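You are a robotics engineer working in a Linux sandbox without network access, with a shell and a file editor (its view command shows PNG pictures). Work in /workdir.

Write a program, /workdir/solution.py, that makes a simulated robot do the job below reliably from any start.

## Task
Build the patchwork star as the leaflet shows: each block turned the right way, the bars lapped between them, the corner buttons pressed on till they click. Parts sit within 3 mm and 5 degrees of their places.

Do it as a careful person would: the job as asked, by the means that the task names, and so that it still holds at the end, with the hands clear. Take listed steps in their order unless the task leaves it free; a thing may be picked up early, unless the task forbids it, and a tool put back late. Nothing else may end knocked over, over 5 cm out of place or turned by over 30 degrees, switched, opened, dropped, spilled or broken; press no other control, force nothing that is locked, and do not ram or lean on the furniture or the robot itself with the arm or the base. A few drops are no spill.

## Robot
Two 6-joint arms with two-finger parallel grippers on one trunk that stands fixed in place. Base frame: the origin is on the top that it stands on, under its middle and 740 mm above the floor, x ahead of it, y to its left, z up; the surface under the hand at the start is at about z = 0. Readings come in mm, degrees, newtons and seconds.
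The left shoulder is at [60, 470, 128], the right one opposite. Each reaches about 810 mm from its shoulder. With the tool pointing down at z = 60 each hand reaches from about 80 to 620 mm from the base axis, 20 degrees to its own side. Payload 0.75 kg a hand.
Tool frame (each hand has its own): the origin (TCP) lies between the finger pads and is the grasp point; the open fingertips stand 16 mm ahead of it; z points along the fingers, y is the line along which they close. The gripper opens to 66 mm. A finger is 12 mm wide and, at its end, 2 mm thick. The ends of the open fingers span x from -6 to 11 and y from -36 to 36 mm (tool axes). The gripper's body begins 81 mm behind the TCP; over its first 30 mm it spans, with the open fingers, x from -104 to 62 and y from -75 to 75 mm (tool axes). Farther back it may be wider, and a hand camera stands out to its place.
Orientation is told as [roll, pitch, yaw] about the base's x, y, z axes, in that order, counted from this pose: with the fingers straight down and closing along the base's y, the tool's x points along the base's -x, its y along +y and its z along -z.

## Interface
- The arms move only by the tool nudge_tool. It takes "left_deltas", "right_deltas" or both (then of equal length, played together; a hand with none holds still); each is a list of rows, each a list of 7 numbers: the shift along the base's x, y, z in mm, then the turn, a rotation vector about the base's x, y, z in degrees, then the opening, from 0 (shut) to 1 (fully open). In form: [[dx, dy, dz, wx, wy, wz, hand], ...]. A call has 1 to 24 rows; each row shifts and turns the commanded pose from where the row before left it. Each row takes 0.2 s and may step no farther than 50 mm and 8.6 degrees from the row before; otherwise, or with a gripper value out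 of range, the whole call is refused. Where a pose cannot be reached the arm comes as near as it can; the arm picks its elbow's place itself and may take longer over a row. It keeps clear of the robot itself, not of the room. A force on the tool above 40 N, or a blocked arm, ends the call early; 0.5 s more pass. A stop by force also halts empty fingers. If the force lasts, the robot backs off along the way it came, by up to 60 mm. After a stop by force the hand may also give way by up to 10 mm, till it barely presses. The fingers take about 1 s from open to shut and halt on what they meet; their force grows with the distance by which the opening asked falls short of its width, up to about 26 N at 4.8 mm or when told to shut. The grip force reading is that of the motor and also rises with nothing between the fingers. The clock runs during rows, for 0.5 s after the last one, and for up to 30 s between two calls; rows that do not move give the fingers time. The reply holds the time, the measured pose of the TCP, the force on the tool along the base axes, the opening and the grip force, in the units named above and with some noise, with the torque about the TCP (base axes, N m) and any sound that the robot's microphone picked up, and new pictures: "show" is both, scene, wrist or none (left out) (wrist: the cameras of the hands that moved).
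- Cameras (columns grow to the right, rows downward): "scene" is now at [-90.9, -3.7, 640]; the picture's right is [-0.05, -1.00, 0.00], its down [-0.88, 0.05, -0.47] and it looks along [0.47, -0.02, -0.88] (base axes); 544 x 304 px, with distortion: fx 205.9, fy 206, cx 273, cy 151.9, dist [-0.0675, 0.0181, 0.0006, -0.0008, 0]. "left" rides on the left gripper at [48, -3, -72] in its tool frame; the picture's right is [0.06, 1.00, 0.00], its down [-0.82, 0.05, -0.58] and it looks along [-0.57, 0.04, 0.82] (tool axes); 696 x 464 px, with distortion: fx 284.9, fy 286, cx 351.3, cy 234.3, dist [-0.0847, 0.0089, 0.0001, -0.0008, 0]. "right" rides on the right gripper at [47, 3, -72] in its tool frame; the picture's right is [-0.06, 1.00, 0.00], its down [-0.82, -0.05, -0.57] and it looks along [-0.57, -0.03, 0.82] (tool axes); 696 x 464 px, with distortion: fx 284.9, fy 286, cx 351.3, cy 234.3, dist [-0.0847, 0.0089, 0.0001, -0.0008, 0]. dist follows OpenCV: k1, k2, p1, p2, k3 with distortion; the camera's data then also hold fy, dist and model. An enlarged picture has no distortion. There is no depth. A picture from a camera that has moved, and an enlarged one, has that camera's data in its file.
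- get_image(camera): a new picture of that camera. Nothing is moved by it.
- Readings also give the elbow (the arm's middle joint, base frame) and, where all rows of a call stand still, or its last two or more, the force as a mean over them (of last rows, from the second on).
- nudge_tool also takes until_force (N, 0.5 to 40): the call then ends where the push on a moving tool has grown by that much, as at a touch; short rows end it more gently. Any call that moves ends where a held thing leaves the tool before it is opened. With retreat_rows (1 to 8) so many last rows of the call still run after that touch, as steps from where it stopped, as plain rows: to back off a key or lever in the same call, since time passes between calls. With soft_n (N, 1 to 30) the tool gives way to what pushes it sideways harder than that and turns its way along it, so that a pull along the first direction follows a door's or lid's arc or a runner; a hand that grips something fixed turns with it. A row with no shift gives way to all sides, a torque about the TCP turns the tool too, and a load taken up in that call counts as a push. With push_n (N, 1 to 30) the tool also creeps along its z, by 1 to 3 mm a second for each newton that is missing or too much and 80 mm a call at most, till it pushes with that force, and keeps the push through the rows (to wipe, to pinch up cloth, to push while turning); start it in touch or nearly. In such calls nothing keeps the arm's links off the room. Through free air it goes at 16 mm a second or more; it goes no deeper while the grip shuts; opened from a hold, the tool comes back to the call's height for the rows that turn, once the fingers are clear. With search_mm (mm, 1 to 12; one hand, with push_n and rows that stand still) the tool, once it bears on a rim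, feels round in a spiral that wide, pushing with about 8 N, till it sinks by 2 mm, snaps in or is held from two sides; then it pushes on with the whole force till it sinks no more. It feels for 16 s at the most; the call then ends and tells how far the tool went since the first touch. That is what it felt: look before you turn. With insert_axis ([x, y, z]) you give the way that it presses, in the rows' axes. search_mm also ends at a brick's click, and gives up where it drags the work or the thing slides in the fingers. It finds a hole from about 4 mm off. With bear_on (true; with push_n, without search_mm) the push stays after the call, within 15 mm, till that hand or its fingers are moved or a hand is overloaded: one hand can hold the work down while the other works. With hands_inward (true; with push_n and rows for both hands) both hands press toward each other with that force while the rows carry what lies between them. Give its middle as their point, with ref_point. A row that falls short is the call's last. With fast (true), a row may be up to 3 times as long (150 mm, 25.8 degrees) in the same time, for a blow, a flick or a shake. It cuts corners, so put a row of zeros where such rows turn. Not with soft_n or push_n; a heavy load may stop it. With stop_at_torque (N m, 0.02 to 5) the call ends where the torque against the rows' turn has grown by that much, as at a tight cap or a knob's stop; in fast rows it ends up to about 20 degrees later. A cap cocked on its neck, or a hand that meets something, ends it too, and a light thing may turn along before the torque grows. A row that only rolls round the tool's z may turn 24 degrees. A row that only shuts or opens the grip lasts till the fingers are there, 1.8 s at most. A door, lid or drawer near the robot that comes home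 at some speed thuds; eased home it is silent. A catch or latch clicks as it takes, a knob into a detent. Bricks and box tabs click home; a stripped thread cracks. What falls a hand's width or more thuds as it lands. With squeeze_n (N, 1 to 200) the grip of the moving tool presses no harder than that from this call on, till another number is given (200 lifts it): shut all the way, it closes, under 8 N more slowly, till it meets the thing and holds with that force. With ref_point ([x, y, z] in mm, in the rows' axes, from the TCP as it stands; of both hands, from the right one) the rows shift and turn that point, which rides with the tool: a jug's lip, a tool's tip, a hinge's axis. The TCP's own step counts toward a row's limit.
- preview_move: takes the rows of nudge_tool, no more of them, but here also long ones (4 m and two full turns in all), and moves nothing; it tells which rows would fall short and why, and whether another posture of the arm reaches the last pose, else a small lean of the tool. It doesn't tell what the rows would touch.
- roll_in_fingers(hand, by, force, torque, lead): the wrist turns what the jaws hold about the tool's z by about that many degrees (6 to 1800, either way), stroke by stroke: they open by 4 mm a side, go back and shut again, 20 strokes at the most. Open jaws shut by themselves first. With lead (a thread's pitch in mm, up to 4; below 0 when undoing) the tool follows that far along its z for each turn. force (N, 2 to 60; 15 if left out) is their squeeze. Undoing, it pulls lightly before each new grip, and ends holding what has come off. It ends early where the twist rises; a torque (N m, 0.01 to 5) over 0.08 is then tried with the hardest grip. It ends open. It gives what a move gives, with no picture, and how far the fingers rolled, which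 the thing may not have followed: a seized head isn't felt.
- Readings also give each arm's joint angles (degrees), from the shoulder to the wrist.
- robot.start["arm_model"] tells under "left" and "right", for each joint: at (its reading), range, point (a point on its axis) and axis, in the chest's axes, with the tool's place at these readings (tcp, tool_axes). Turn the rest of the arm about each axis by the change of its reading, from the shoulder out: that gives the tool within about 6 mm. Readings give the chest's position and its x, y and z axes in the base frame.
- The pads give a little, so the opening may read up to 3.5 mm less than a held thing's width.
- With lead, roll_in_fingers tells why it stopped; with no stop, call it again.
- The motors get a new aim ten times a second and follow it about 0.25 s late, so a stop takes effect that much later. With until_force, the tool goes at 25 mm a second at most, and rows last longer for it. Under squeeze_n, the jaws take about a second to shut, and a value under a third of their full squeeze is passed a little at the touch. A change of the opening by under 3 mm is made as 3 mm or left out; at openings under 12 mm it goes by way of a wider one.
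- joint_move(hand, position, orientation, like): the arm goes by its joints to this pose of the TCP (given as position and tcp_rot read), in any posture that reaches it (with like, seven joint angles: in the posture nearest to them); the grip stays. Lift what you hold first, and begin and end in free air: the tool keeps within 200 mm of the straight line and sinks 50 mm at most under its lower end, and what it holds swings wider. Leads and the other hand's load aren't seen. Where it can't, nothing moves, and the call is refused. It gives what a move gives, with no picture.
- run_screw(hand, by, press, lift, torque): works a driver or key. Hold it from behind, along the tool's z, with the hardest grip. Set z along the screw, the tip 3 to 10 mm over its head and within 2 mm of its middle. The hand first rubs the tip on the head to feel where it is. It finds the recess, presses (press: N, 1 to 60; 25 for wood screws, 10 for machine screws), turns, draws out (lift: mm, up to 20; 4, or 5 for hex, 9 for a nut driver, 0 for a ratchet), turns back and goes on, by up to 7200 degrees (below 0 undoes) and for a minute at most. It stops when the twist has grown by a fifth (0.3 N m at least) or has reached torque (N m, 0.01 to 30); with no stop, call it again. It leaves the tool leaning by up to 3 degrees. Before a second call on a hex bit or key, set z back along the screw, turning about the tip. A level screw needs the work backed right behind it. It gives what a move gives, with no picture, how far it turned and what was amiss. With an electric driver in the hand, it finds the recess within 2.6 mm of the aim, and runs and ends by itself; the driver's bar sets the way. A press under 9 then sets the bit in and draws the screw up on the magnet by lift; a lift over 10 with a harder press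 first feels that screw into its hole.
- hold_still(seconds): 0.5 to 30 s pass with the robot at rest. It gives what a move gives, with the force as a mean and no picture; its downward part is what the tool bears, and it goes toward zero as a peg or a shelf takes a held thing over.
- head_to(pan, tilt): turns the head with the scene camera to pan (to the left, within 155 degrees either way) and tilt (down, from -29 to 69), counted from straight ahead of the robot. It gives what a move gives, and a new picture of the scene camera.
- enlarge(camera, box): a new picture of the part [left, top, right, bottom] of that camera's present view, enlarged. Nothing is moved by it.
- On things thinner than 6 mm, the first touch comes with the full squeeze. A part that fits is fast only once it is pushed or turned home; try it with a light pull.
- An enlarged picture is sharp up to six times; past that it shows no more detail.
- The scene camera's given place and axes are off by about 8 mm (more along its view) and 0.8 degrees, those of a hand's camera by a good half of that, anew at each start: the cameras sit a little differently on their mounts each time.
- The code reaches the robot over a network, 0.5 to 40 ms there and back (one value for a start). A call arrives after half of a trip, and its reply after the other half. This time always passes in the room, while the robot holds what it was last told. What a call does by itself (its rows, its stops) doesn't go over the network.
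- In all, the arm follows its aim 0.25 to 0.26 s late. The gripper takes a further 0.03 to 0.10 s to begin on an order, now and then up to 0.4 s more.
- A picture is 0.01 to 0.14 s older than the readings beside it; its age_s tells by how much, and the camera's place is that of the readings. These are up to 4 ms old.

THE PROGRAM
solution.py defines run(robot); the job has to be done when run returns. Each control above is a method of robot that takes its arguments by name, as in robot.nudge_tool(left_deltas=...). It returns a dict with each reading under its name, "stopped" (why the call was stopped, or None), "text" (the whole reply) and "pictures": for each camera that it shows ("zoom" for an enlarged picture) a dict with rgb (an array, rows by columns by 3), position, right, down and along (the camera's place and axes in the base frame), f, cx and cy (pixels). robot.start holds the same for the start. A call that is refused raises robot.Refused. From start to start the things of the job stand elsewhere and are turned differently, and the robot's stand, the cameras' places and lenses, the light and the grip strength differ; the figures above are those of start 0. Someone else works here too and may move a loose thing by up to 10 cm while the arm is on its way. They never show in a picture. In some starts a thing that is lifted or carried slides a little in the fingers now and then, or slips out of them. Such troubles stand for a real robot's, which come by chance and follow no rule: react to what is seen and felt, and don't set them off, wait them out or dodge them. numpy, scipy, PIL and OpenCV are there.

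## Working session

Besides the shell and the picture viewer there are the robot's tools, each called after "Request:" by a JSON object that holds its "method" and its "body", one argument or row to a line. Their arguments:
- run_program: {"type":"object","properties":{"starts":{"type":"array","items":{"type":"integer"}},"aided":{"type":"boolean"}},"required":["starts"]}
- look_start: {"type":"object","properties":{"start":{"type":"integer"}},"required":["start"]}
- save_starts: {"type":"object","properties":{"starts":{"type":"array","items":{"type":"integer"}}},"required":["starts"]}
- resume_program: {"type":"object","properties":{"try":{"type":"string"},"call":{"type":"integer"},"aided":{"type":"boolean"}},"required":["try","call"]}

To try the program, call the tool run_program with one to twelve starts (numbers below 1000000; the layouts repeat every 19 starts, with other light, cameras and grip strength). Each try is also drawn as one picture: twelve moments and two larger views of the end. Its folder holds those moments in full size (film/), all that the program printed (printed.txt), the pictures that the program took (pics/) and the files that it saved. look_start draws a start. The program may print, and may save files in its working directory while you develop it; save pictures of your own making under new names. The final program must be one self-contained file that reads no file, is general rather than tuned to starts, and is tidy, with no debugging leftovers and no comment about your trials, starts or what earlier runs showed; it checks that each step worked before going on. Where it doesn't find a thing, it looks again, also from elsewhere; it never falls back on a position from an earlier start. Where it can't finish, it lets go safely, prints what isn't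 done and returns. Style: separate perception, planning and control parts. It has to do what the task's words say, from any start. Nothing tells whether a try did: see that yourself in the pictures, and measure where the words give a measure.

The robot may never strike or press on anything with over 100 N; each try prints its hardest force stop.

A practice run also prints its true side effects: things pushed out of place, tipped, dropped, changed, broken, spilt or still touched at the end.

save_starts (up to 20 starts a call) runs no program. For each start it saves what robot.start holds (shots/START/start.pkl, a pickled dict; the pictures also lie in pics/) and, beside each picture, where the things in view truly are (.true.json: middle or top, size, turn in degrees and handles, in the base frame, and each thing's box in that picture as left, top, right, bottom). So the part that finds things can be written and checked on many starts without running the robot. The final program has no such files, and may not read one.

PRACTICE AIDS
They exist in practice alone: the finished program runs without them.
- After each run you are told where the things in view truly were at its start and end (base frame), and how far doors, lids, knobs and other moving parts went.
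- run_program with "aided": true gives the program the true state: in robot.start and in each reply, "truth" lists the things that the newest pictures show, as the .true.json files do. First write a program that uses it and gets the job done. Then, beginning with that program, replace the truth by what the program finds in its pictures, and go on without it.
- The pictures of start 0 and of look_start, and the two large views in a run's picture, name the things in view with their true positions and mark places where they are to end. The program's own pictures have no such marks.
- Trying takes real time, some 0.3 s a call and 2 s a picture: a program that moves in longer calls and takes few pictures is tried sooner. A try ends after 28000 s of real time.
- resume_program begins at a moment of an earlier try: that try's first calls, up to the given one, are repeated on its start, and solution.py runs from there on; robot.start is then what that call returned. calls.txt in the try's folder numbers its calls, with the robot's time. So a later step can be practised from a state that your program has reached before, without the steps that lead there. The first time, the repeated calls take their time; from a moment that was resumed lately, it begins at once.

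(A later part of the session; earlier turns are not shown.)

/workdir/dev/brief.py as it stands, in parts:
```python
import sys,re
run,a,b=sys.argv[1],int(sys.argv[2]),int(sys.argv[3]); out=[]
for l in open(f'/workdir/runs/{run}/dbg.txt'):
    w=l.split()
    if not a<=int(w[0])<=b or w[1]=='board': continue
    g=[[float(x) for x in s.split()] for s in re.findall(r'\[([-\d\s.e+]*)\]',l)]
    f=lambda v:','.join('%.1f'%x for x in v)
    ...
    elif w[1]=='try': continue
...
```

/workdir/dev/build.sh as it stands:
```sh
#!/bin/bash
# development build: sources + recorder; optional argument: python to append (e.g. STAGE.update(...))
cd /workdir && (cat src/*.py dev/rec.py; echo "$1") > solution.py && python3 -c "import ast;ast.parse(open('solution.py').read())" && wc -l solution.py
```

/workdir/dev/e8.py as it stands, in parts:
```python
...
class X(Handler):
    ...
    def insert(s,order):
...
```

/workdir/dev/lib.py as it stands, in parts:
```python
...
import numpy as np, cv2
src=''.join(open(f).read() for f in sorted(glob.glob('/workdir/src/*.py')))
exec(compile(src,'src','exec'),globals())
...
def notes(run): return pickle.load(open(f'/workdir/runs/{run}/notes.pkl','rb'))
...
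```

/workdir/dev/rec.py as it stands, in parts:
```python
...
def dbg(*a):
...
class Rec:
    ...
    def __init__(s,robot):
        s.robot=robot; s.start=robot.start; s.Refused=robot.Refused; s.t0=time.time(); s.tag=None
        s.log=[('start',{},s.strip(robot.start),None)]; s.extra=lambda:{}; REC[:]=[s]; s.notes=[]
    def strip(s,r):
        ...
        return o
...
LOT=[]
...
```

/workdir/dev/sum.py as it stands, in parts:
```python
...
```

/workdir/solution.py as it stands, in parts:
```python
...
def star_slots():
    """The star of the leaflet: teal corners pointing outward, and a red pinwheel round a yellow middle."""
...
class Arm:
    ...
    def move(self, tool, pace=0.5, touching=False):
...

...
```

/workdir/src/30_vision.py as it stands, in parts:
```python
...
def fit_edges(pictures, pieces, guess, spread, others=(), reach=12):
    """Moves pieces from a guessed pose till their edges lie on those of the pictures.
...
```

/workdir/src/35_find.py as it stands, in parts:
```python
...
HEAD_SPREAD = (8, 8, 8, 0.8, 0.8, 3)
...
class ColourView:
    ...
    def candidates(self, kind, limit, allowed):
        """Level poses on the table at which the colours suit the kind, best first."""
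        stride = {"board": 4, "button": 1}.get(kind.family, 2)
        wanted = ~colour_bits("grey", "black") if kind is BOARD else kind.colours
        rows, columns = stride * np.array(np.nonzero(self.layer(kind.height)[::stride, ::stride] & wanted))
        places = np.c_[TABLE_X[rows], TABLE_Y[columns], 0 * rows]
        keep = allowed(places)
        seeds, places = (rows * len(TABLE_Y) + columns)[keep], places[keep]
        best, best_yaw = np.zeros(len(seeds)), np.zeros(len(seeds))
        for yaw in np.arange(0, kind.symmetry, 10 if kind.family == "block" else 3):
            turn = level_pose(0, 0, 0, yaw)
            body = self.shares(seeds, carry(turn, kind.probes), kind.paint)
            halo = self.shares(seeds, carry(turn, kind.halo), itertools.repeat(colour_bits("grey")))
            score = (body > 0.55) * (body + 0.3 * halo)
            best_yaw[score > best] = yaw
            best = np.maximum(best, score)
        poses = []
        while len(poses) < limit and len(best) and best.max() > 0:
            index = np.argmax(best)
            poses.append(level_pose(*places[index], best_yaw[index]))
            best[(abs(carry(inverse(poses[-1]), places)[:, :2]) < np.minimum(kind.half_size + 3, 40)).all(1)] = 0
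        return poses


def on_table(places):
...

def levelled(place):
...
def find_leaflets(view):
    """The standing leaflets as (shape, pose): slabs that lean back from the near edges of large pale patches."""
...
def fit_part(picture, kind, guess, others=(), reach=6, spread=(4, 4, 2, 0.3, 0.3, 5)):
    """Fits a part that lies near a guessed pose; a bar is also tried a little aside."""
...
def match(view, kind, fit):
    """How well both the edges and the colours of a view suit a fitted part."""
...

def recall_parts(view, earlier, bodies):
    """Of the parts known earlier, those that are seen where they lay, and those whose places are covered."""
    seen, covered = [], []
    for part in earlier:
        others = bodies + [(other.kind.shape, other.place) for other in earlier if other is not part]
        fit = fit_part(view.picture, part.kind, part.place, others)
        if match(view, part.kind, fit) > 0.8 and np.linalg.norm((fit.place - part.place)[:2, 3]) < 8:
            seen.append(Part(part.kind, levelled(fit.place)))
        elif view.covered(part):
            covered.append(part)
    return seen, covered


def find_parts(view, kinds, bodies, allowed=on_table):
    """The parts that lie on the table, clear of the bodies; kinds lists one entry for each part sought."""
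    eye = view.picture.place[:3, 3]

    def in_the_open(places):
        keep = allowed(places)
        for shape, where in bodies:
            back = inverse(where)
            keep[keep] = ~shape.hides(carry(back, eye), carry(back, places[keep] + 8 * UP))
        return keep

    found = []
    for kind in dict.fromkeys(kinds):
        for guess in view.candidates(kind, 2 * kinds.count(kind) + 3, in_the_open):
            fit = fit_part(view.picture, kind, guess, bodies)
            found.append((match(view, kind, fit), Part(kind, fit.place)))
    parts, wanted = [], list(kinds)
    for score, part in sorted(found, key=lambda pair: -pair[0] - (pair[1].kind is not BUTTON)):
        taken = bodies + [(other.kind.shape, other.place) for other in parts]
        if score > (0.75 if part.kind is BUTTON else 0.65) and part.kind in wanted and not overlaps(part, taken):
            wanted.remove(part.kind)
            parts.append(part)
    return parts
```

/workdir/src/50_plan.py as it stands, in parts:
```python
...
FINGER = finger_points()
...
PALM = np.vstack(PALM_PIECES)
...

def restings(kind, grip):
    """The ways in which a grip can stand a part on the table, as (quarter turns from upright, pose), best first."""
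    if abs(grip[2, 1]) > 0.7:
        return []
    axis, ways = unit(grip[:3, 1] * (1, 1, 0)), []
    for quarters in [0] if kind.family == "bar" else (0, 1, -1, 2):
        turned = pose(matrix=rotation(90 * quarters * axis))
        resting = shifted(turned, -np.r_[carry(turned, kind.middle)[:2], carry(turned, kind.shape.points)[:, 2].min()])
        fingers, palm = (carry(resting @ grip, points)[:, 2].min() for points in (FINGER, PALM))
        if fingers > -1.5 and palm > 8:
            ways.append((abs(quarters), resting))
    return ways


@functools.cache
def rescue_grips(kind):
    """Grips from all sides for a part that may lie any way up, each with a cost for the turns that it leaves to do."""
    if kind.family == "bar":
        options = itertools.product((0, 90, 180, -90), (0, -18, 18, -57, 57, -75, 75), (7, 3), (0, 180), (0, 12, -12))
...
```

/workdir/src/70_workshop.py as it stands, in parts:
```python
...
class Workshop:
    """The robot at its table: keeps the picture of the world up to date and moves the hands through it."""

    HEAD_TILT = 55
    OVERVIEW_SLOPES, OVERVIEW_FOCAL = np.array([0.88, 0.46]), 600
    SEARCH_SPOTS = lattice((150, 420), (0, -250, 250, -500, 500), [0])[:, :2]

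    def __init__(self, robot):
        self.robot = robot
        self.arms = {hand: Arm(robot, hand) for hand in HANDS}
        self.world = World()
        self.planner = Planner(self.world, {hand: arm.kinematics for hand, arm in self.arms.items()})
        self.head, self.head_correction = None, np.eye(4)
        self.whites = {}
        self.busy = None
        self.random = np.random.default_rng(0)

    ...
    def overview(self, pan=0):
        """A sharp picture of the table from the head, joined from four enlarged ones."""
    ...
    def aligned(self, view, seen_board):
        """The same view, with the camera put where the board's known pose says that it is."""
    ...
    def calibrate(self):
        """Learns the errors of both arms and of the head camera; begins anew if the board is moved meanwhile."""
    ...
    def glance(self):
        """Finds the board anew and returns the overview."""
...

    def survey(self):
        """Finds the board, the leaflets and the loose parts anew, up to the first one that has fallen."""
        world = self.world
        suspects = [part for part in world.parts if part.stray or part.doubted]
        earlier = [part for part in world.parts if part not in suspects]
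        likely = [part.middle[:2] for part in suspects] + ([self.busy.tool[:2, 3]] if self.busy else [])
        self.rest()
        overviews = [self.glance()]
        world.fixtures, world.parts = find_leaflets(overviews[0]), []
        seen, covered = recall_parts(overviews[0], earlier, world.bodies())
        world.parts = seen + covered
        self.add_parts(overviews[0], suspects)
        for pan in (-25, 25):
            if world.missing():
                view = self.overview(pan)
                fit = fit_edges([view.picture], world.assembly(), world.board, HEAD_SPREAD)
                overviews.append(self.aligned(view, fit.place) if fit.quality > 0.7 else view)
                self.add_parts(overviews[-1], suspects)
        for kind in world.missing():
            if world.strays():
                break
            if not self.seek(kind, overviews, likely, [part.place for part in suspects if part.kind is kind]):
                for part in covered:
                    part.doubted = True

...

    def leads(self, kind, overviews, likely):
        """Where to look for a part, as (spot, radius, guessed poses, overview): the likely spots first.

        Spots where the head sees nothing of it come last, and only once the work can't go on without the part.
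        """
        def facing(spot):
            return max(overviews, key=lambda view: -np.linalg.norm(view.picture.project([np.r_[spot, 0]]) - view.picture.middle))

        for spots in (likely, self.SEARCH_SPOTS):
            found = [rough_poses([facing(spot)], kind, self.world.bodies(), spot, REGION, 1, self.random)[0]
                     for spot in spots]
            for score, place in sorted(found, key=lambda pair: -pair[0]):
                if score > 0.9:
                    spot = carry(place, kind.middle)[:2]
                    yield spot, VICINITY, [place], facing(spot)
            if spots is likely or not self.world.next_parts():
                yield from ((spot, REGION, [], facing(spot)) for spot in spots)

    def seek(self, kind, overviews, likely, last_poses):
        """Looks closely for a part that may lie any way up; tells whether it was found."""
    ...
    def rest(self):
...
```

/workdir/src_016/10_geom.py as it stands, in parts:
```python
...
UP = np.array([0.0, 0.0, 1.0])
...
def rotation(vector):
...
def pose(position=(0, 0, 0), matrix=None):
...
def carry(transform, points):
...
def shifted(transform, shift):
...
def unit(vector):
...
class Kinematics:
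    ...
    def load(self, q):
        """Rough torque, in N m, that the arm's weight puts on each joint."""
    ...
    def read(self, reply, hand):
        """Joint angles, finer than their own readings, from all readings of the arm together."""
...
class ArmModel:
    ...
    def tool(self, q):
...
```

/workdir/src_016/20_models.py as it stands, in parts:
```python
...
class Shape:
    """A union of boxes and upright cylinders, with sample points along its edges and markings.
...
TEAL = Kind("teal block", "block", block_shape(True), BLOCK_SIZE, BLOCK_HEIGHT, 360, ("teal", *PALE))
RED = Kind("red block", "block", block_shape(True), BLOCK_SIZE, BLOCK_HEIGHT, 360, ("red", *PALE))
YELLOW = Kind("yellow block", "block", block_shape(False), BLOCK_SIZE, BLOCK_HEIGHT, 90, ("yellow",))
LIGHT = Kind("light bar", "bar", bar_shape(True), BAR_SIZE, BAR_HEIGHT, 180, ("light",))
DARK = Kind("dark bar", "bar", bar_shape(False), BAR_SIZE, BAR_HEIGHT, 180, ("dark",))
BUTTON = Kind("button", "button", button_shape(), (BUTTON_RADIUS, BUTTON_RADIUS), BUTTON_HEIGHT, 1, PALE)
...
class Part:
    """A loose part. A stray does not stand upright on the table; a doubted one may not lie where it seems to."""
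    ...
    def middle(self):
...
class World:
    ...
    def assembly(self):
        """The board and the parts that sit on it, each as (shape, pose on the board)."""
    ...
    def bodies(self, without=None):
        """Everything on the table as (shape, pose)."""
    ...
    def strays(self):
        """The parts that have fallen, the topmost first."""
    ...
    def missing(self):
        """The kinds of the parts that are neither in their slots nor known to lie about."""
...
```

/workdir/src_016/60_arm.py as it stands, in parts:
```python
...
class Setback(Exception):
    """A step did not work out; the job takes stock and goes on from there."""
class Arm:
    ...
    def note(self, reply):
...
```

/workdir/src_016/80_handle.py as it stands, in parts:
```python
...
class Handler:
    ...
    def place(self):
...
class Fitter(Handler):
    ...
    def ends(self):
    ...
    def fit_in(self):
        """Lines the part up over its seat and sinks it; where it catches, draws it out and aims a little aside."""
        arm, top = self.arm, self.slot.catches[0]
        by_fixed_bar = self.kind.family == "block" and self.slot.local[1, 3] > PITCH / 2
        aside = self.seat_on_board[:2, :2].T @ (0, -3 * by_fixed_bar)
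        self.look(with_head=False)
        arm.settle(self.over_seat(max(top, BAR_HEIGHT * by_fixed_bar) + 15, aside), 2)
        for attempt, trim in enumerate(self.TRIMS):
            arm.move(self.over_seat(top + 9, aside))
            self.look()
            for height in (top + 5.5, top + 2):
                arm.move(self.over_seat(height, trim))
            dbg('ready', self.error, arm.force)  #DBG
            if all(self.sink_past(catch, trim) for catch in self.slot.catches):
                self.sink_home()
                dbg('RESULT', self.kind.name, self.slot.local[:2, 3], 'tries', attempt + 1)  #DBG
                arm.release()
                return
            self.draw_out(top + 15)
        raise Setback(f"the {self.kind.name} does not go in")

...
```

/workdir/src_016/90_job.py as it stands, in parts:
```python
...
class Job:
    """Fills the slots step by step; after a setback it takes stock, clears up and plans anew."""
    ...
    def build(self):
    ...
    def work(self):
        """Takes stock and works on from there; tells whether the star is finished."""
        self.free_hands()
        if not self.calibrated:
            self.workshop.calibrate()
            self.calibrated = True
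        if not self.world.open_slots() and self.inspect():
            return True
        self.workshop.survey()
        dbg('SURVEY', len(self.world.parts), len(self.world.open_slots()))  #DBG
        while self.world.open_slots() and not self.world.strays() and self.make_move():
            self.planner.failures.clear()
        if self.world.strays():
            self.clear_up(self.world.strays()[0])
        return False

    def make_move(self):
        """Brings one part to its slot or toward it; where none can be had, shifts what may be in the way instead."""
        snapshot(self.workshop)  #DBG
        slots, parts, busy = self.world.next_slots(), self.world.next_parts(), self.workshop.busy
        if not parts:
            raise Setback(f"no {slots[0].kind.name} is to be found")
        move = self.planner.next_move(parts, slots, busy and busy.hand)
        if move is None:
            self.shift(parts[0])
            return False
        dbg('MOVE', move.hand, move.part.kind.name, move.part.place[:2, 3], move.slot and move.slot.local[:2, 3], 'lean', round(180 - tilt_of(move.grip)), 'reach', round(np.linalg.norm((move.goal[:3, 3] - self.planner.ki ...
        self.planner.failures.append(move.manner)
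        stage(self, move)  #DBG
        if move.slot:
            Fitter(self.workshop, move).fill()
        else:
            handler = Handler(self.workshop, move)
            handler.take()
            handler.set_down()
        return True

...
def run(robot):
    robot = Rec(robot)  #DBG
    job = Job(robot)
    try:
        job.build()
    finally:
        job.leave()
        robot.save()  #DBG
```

```bash
cd /workdir && python3 - <<'EOF'
def sub(p,*pairs):
    p='/workdir/src/'+p; s=open(p).read()
    for a,b in pairs:
        assert s.count(a)==1,(p,a,s.count(a)); s=s.replace(a,b)
    open(p,'w').write(s)
def between(p,a,b):
    s=open('/workdir/src/'+p).read(); return s[s.index(a):s.index(b)]
sub('70_workshop.py',(between('70_workshop.py','    def survey(self):','    def leads('),'''    def panned_view(self, pan):
        """An overview that is aligned on the board, where that is seen at its known place."""
        view = self.overview(pan)
        fit = fit_edges([view.picture], self.world.assembly(), self.world.board, HEAD_SPREAD)
        return self.aligned(view, fit.place) if fit.quality > 0.7 else view

    def take_inventory(self):
        """Notes the parts as they are laid out, flat on the table."""
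        for pan in (0, *self.SIDE_PANS):
            if self.world.missing():
                self.world.parts += find_parts(self.panned_view(pan), self.world.missing(), self.world.bodies())

    def survey(self):
        """Finds the board and the leaflets anew, and looks closely for parts that have moved, till one is a stray."""
        world, known = self.world, self.world.parts
        last_worked = [self.busy.tool[:2, 3]] if self.busy else []
        self.rest()
        overviews = [self.glance()]
        world.fixtures, world.parts = find_leaflets(overviews[0]), []
        seen, covered, lost = recall_parts(overviews[0], known, world.bodies())
        world.parts = seen + covered
        if world.missing():
            overviews += map(self.panned_view, self.SIDE_PANS)
        self.lost = [part for part in lost + self.lost if part.kind in world.missing()][:4]
        for kind in world.missing():
            if world.strays():
                break
            alike = [part for part in self.lost if part.kind is kind]
            likely = [part.middle[:2] for part in alike] + last_worked
            if not self.seek(kind, overviews, likely, [part.place for part in alike]):
                for part in covered:
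                    part.doubted = True

'''),
("    HEAD_TILT = 55\n","    HEAD_TILT, SIDE_PANS = 55, (-25, 25)\n"),
("        self.busy = None\n        self.random","        self.busy, self.lost = None, []\n        self.random"))
sub('35_find.py',(between('35_find.py','def recall_parts(','def find_parts('),'''def recall_parts(view, known, bodies):
    """Sorts the parts known so far: those seen where they lay, those whose places are covered, and the lost ones."""
    trusted = [part for part in known if not part.stray and not part.doubted]
    seen, covered, lost = [], [], [part for part in known if part not in trusted]
    for part in trusted:
        others = bodies + [(other.kind.shape, other.place) for other in trusted if other is not part]
        fit = fit_part(view.picture, part.kind, part.place, others)
        if match(view, part.kind, fit) > 0.8 and np.linalg.norm((fit.place - part.place)[:2, 3]) < 8:
            seen.append(Part(part.kind, levelled(fit.place)))
        else:
            (covered if view.covered(part) else lost).append(part)
    return seen, covered, lost


'''),
("def find_parts(view, kinds, bodies, allowed=on_table):","def find_parts(view, kinds, bodies):"),
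("keep = allowed(places)\n        for shape","keep = on_table(places)\n        for shape"),
("            parts.append(part)\n    return parts","            parts.append(Part(part.kind, levelled(part.place)))\n    return parts"))
sub('90_job.py',("            self.workshop.calibrate()\n","            self.workshop.calibrate()\n            self.workshop.take_inventory()\n"),
("        if move is None:\n            raise Setback(f\"the {part.kind.name} can't","        if move is None:\n            part.doubted = True\n            raise Setback(f\"the {part.kind.name} can't"),
("    job = Job(robot)\n","    job = Job(robot)\n    restore(job)  #DBG\n"))
sub('50_plan.py',(between('50_plan.py','def restings(','@functools.cache'),'''def restings(kind, grip):
    """The ways in which a grip can stand a part on the table, as (quarter turns from upright, pose), best first.

    Where the fingertips stand out below the part, it is let go from a few millimetres up.
    """
    if abs(grip[2, 1]) > 0.7:
        return []
    axis, ways = unit(grip[:3, 1] * (1, 1, 0)), []
    for quarters in [0] if kind.family == "bar" else (0, 1, -1, 2):
        turned = pose(matrix=rotation(90 * quarters * axis))
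        resting = shifted(turned, -np.r_[carry(turned, kind.middle)[:2], carry(turned, kind.shape.points)[:, 2].min()])
        fingers, palm = (carry(resting @ grip, points)[:, 2].min() for points in (FINGER, PALM))
        if fingers > -7 and palm > 8:
            ways.append((abs(quarters), shifted(resting, max(0, -1.5 - fingers) * UP)))
    return ways


'''))
sub('80_handle.py',("""            dbg('ready', self.error, arm.force)  #DBG
""","""            dbg('ready', self.error, arm.force)  #DBG
            if arm.force[2] > self.LIGHT_PUSH and self.ends[1] > top + 5:
                raise Setback(f"something is in the way of the {self.kind.name}")
"""))
s=open('/workdir/dev/rec.py').read()
s=s.replace("s.robot=robot; s.start=robot.start;","s.robot=robot; s.start={**RESUME['start'],**{k:v for k,v in robot.start.items() if k!='pictures'}} if RESUME else robot.start;").replace("s.strip(robot.start),None)]","s.strip(s.start),None)]")
s=s.replace("REC=[]\n","REC=[]; RESUME={}\n")
s+='''
def restore(job):
    if not RESUME: return
    ws=job.workshop; n=RESUME['state']; w=ws.world; kinds={k.name:k for k in (TEAL,RED,YELLOW,LIGHT,DARK,BUTTON)}
    w.board=n['board']; w.parts=[Part(kinds[a[0]],*a[1:]) for a in n['parts']]; w.fixtures=[(Shape(b,step=100),T) for b,T in n['fixtures']]
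    for s,f in zip(w.slots,n['filled']): s.filled=f
    if RESUME['taken'] is not None: w.parts.remove(min(w.parts,key=lambda p:np.linalg.norm(p.place[:2,3]-RESUME['taken'])))
    for h,a in ws.arms.items(): a.model.errors=n['errors'][h]; a.model.rated_mount=n['mounts'][h]; a.note(a.reply)
    ws.head_correction=n['head']; ws.whites.update(n['whites']); ws.busy=next((a for a in ws.arms.values() if a.away),None); job.calibrated=True
'''
open('/workdir/dev/rec.py','w').write(s)
open('/workdir/dev/resume.py','w').write('''"""python3 dev/resume.py RUN_startK CALL [python] : dev build that goes on from the moment after a drop"""
import sys; sys.path.insert(0,'/workdir/dev'); from lib import *
import base64,subprocess,re
run,k=sys.argv[1],int(sys.argv[2]); L=load(run); N=notes(run)
ks,n=[(x[0],x[2]) for x in N if x[0]<=k and x[1]=='state'][-1]
start=dict(L[0][2]); start['pictures']={c:{**p,'rgb':np.zeros((2,2,3),np.uint8)} for c,p in start['pictures'].items()}; start.pop('truth',None)
taken=None
for l in open(f'/workdir/runs/{run}/dbg.txt'):
    w=l.split()
    if ks<=int(w[0])<k and w[1] in('MOVE','RESCUE'): taken=np.array(re.search(r'\\[([^\\]]*)\\]',l)[1].split()[:2],float)
blob=base64.b64encode(pickle.dumps(dict(start=start,state=n,taken=taken)))
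subprocess.run(['/workdir/dev/build.sh',f'import base64\\nRESUME.update(pickle.loads(base64.b64decode({blob!r})))\\n'+''.join(sys.argv[3:])])
''')
EOF
python3 dev/resume.py 017_start201 390; sed -n 388,393p runs/017_start201/calls.txt
```

```text
2491 solution.py
388 608.6 s nudge_tool
389 609.7 s nudge_tool
390 611.4 s nudge_tool
391 612.1 s nudge_tool
392 613.2 s nudge_tool
393 615.2 s nudge_tool
```

```bash
cd /workdir && cat > dev/edit.py <<'EOF'
def sub(p,*pairs):
    p='/workdir/src/'+p if '/' not in p else p; s=open(p).read()
    for a,b in pairs:
        assert s.count(a)==1,(p,a,s.count(a)); s=s.replace(a,b)
    open(p,'w').write(s)
def between(p,a,b=None):
    s=open('/workdir/src/'+p).read(); i=s.index(a); return s[i:s.index(b,i) if b else None]
EOF
python3 - <<'EOF'
import sys; sys.path.insert(0,'/workdir/dev'); from edit import *
sub('70_workshop.py',("        self.busy, self.lost = None, []\n","        self.busy = None\n"),
("        self.lost = [part for part in lost + self.lost if part.kind in world.missing()][:4]\n",""),
("""            alike = [part for part in self.lost if part.kind is kind]
""","""            alike = [part for part in lost if part.kind is kind]
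"""))
sub('/workdir/dev/rec.py',("REC=[]; RESUME={}\n","REC=[]; RESUME={}; RESUMES=[]\n"),
("        s.robot=robot; s.start=","        if RESUMES: RESUME.update(min(RESUMES,key=lambda r:abs(r['clock']-robot.start['clock'])))\n        s.robot=robot; s.start="),
("    ws=job.workshop\n    if not LOT","    ws=job.workshop\n    if RESUME and move.part.kind.family!=RESUME['family']: job.PATIENCE=0; raise Setback('end of the practice')\n    if not LOT"))
open('/workdir/dev/resume.py','w').write('''"""python3 dev/resume.py RUN_startK:CALL ... : dev build that goes on from the moments after drops, to the end of that family"""
import sys; sys.path.insert(0,'/workdir/dev'); from lib import *
import base64,subprocess,re
out=[]
for arg in sys.argv[1:]:
    run,k=arg.split(':'); k=int(k); L=load(run); N=notes(run)
    ks,n=[(x[0],x[2]) for x in N if x[0]<k and x[1]=='state'][-1]
    start=dict(L[0][2]); start['pictures']={c:{**p,'rgb':np.zeros((2,2,3),np.uint8)} for c,p in start['pictures'].items()}; start.pop('truth',None)
    taken=None
    for l in open(f'/workdir/runs/{run}/dbg.txt'):
        w=l.split()
        if ks<=int(w[0])<k and w[1] in('MOVE','RESCUE'): taken=np.array(re.search(r'\\[([^\\]]*)\\]',l)[1].split()[:2],float)
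    family=[s.kind.family for s,f in zip(star_slots(),n['filled']) if not f][0]
    out.append(dict(start=start,state=n,taken=taken,clock=L[k][2]['clock'],family=family))
open('/workdir/tmp/append.py','w').write(f'import base64\\nRESUMES+=pickle.loads(base64.b64decode({base64.b64encode(pickle.dumps(out))!r}))\\n')
subprocess.run('/workdir/dev/build.sh; cat /workdir/tmp/append.py >> /workdir/solution.py',shell=True)
''')
EOF
python3 dev/resume.py 017_start201:390 017_start202:156 017_start204:211 017_start206:199
```

```text
2490 solution.py
```

Request:
{"method": "resume_program", "body": {
  "try": "017_start202",
  "call": 156,
  "aided": true
}}

```text
start 202: the program ran to its end; ended at 699 s after 273 calls; force stops 0; side effects: none; picture: runs/018_start202/film.png
truly, at the start (base frame, mm): patchwork board middle [353.0, -39.0, 25.0], turned -96.0 degrees; patchwork block middle [178.0, 156.0, 9.0], turned -97.0 degrees; patchwork block middle [324.0, 259.0, 9.0], turned -5.0 degrees; patchwork block middle [431.0, 360.0, 9.0], turned 64.0 degrees; patchwork block middle [114.0, 325.0, 9.0], turned 38.0 degrees; patchwork block middle [445.0, 165.0, 9.0], turned -178.0 degrees; patchwork block middle [206.0, 275.0, 9.0], turned -91.0 degrees; patchwork block middle [272.0, 140.0, 9.0], turned -179.0 degrees; patchwork block middle [279.0, 379.0, 9.0], turned -78.0 degrees; patchwork block middle [428.0, 265.0, 9.0], turned -1.0 degrees; light bar middle [383.0, -219.0, 14.0], turned -6.0 degrees; light bar middle [365.0, -278.0, 14.0], turned -1.0 degrees; light bar middle [330.0, -312.0, 14.0], turned 0.0 degrees; dark bar middle [280.0, -367.0, 14.0], turned 0.0 degrees; dark bar middle [330.0, -404.0, 14.0], turned 0.0 degrees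; dark bar middle [330.0, -450.0, 14.0], turned 0.0 degrees
truly, at the end (base frame, mm): patchwork board middle [323.0, -44.0, 25.0], turned -96.0 degrees; patchwork block middle [323.0, -44.0, 21.0], turned -6.0 degrees; patchwork block middle [331.0, 26.0, 21.0], turned -6.0 degrees; patchwork block middle [315.0, -114.0, 21.0], turned 174.0 degrees; patchwork block middle [394.0, -52.0, 21.0], turned -96.0 degrees; patchwork block middle [252.0, -36.0, 21.0], turned 84.0 degrees; patchwork block middle [260.0, 34.0, 21.0], turned 174.0 degrees; patchwork block middle [245.0, -106.0, 21.0], turned -96.0 degrees; patchwork block middle [402.0, 19.0, 21.0], turned 84.0 degrees; patchwork block middle [386.0, -122.0, 21.0], turned -6.0 degrees; light bar middle [383.0, -219.0, 14.0], turned -6.0 degrees; light bar middle [365.0, -278.0, 14.0], turned -1.0 degrees; light bar middle [330.0, -312.0, 14.0], turned 0.0 degrees; dark bar middle [280.0, -367.0, 14.0], turned 0.0 degrees; dark bar middle [330.0, -404.0, 14.0], turned 0.0 degrees; dark bar middle [330.0, -450.0, 14.0], turned 0.0 degrees
Setback: end of the practice.
Not in place: light bar, light bar, light bar, dark bar, dark bar, dark bar, dark bar, button, button, button, button.
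real time 489
```

Request:
{"method": "resume_program", "body": {
  "try": "017_start201",
  "call": 390,
  "aided": true
}}

```text
start 201: the program ran to its end; ended at 743 s after 84 calls; force stops 0; side effects: none; picture: runs/019_start201/film.png
truly, at the start (base frame, mm): patchwork board middle [396.0, 9.0, 25.0], turned -96.0 degrees; patchwork block middle [280.0, 217.0, 9.0], turned -101.0 degrees; patchwork block middle [397.0, 282.0, 9.0], turned -2.0 degrees; patchwork block middle [497.0, 413.0, 9.0], turned -86.0 degrees; patchwork block middle [278.0, 407.0, 9.0], turned -167.0 degrees; patchwork block middle [495.0, 209.0, 9.0], turned -168.0 degrees; patchwork block middle [193.0, 234.0, 9.0], turned -86.0 degrees; patchwork block middle [403.0, 210.0, 9.0], turned -179.0 degrees; patchwork block middle [387.0, 407.0, 9.0], turned -55.0 degrees; patchwork block middle [473.0, 323.0, 9.0], turned -13.0 degrees; light bar middle [376.0, -172.0, 14.0], turned 3.0 degrees; light bar middle [380.0, -216.0, 14.0], turned 0.0 degrees; light bar middle [358.0, -271.0, 14.0], turned -2.0 degrees; dark bar middle [397.0, -316.0, 14.0], turned -3.0 degrees; dark bar middle [380.0, -354.0, 14.0], turned 0.0 degrees; dark bar middle [355.0, -394.0, 14.0], turned 1.0 degrees
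truly, at the end (base frame, mm): patchwork board middle [396.0, 9.0, 25.0], turned -96.0 degrees; patchwork block middle [396.0, 8.0, 21.0], turned -6.0 degrees; patchwork block middle [388.0, -62.0, 21.0], turned 174.0 degrees; patchwork block middle [467.0, 1.0, 21.0], turned -96.0 degrees; patchwork block middle [404.0, 79.0, 21.0], turned -6.0 degrees; patchwork block middle [326.0, 16.0, 21.0], turned 84.0 degrees; patchwork block middle [474.0, 72.0, 21.0], turned 84.0 degrees; patchwork block middle [318.0, -55.0, 21.0], turned -96.0 degrees; patchwork block middle [333.0, 87.0, 21.0], turned 174.0 degrees; patchwork block middle [459.0, -70.0, 21.0], turned -6.0 degrees; light bar middle [376.0, -172.0, 14.0], turned 3.0 degrees; light bar middle [380.0, -216.0, 14.0], turned 0.0 degrees; light bar middle [358.0, -271.0, 14.0], turned -2.0 degrees; dark bar middle [397.0, -316.0, 14.0], turned -3.0 degrees; dark bar middle [380.0, -354.0, 14.0], turned 0.0 degrees; dark bar middle [355.0, -394.0, 14.0], turned 1.0 degrees
Setback: end of the practice.
Not in place: light bar, light bar, light bar, dark bar, dark bar, dark bar, dark bar, button, button, button, button.
real time 149
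```

Request:
{"method": "resume_program", "body": {
  "try": "017_start204",
  "call": 211,
  "aided": true
}}

```text
start 204: the program ran to its end; ended at 556 s after 161 calls; force stops 0; side effects: none; picture: runs/020_start204/film.png
truly, at the start (base frame, mm): patchwork board middle [389.0, 17.0, 25.0], turned -171.0 degrees; patchwork block middle [291.0, 213.0, 9.0], turned -85.0 degrees; patchwork block middle [385.0, 282.0, 9.0], turned 2.0 degrees; patchwork block middle [509.0, 389.0, 9.0], turned -93.0 degrees; patchwork block middle [208.0, 375.0, 9.0], turned -15.0 degrees; patchwork block middle [461.0, 206.0, 9.0], turned -170.0 degrees; patchwork block middle [185.0, 277.0, 9.0], turned -80.0 degrees; patchwork block middle [385.0, 201.0, 9.0], turned -176.0 degrees; patchwork block middle [380.0, 399.0, 9.0], turned -106.0 degrees; patchwork block middle [490.0, 307.0, 9.0], turned -9.0 degrees; light bar middle [395.0, -173.0, 14.0], turned 2.0 degrees; light bar middle [379.0, -213.0, 14.0], turned 2.0 degrees; light bar middle [371.0, -262.0, 14.0], turned -6.0 degrees; dark bar middle [381.0, -313.0, 14.0], turned -2.0 degrees; dark bar middle [380.0, -354.0, 14.0], turned 0.0 degrees; dark bar middle [351.0, -409.0, 14.0], turned 176.0 degrees
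truly, at the end (base frame, mm): patchwork board middle [388.0, 17.0, 25.0], turned -171.0 degrees; patchwork block middle [388.0, 17.0, 21.0], turned 9.0 degrees; patchwork block middle [377.0, 87.0, 21.0], turned 9.0 degrees; patchwork block middle [458.0, 28.0, 21.0], turned -80.0 degrees; patchwork block middle [319.0, 5.0, 21.0], turned 99.0 degrees; patchwork block middle [400.0, -53.0, 21.0], turned -171.0 degrees; patchwork block middle [307.0, 76.0, 21.0], turned -171.0 degrees; patchwork block middle [330.0, -65.0, 21.0], turned -81.0 degrees; patchwork block middle [447.0, 98.0, 21.0], turned 99.0 degrees; patchwork block middle [470.0, -42.0, 21.0], turned 9.0 degrees; light bar middle [395.0, -173.0, 14.0], turned 2.0 degrees; light bar middle [379.0, -213.0, 14.0], turned 2.0 degrees; light bar middle [371.0, -262.0, 14.0], turned -6.0 degrees; dark bar middle [381.0, -313.0, 14.0], turned -2.0 degrees; dark bar middle [380.0, -354.0, 14.0], turned 0.0 degrees; dark bar middle [351.0, -409.0, 14.0], turned 176.0 degrees
Setback: end of the practice.
Not in place: light bar, light bar, light bar, dark bar, dark bar, dark bar, dark bar, button, button, button, button.
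real time 304
```

```bash
cd /workdir && python3 - <<'EOF'
import sys; sys.path.insert(0,'/workdir/dev'); from lib import *
L=load('017_start202'); last=None
for k,l in enumerate(L):
    for t in l[2].get('truth') or []:
        if 'board' in t['name']:
            c=np.array(t['centre'][:2])
            if last is None or np.linalg.norm(c-last)>2.5: print(k,l[2].get('clock'),c); last=c
EOF
python3 dev/brief.py 017_start202 46 70 | cut -c1-700
python3 dev/sum.py 018;python3 dev/sum.py 019;python3 dev/sum.py 020; dev/build.sh "STAGE.update(block=0.1,bar=0.25,button=0.15,roll=0.3,most=3)"
```

```text
0 0.0 [353. -39.]
31 69.4 [323. -44.]

202 seek@20 found@26 rescue@26 ~ R R R T Y ~ T ~ R [268:end of practice]
201 seek@20 found@25 rescue@25 ~ R [79:end of practice]
204 seek@19 found@24 rescue@24 ~ R2@81 R ~ T2@153 [157:end of practice]
2490 solution.py
```

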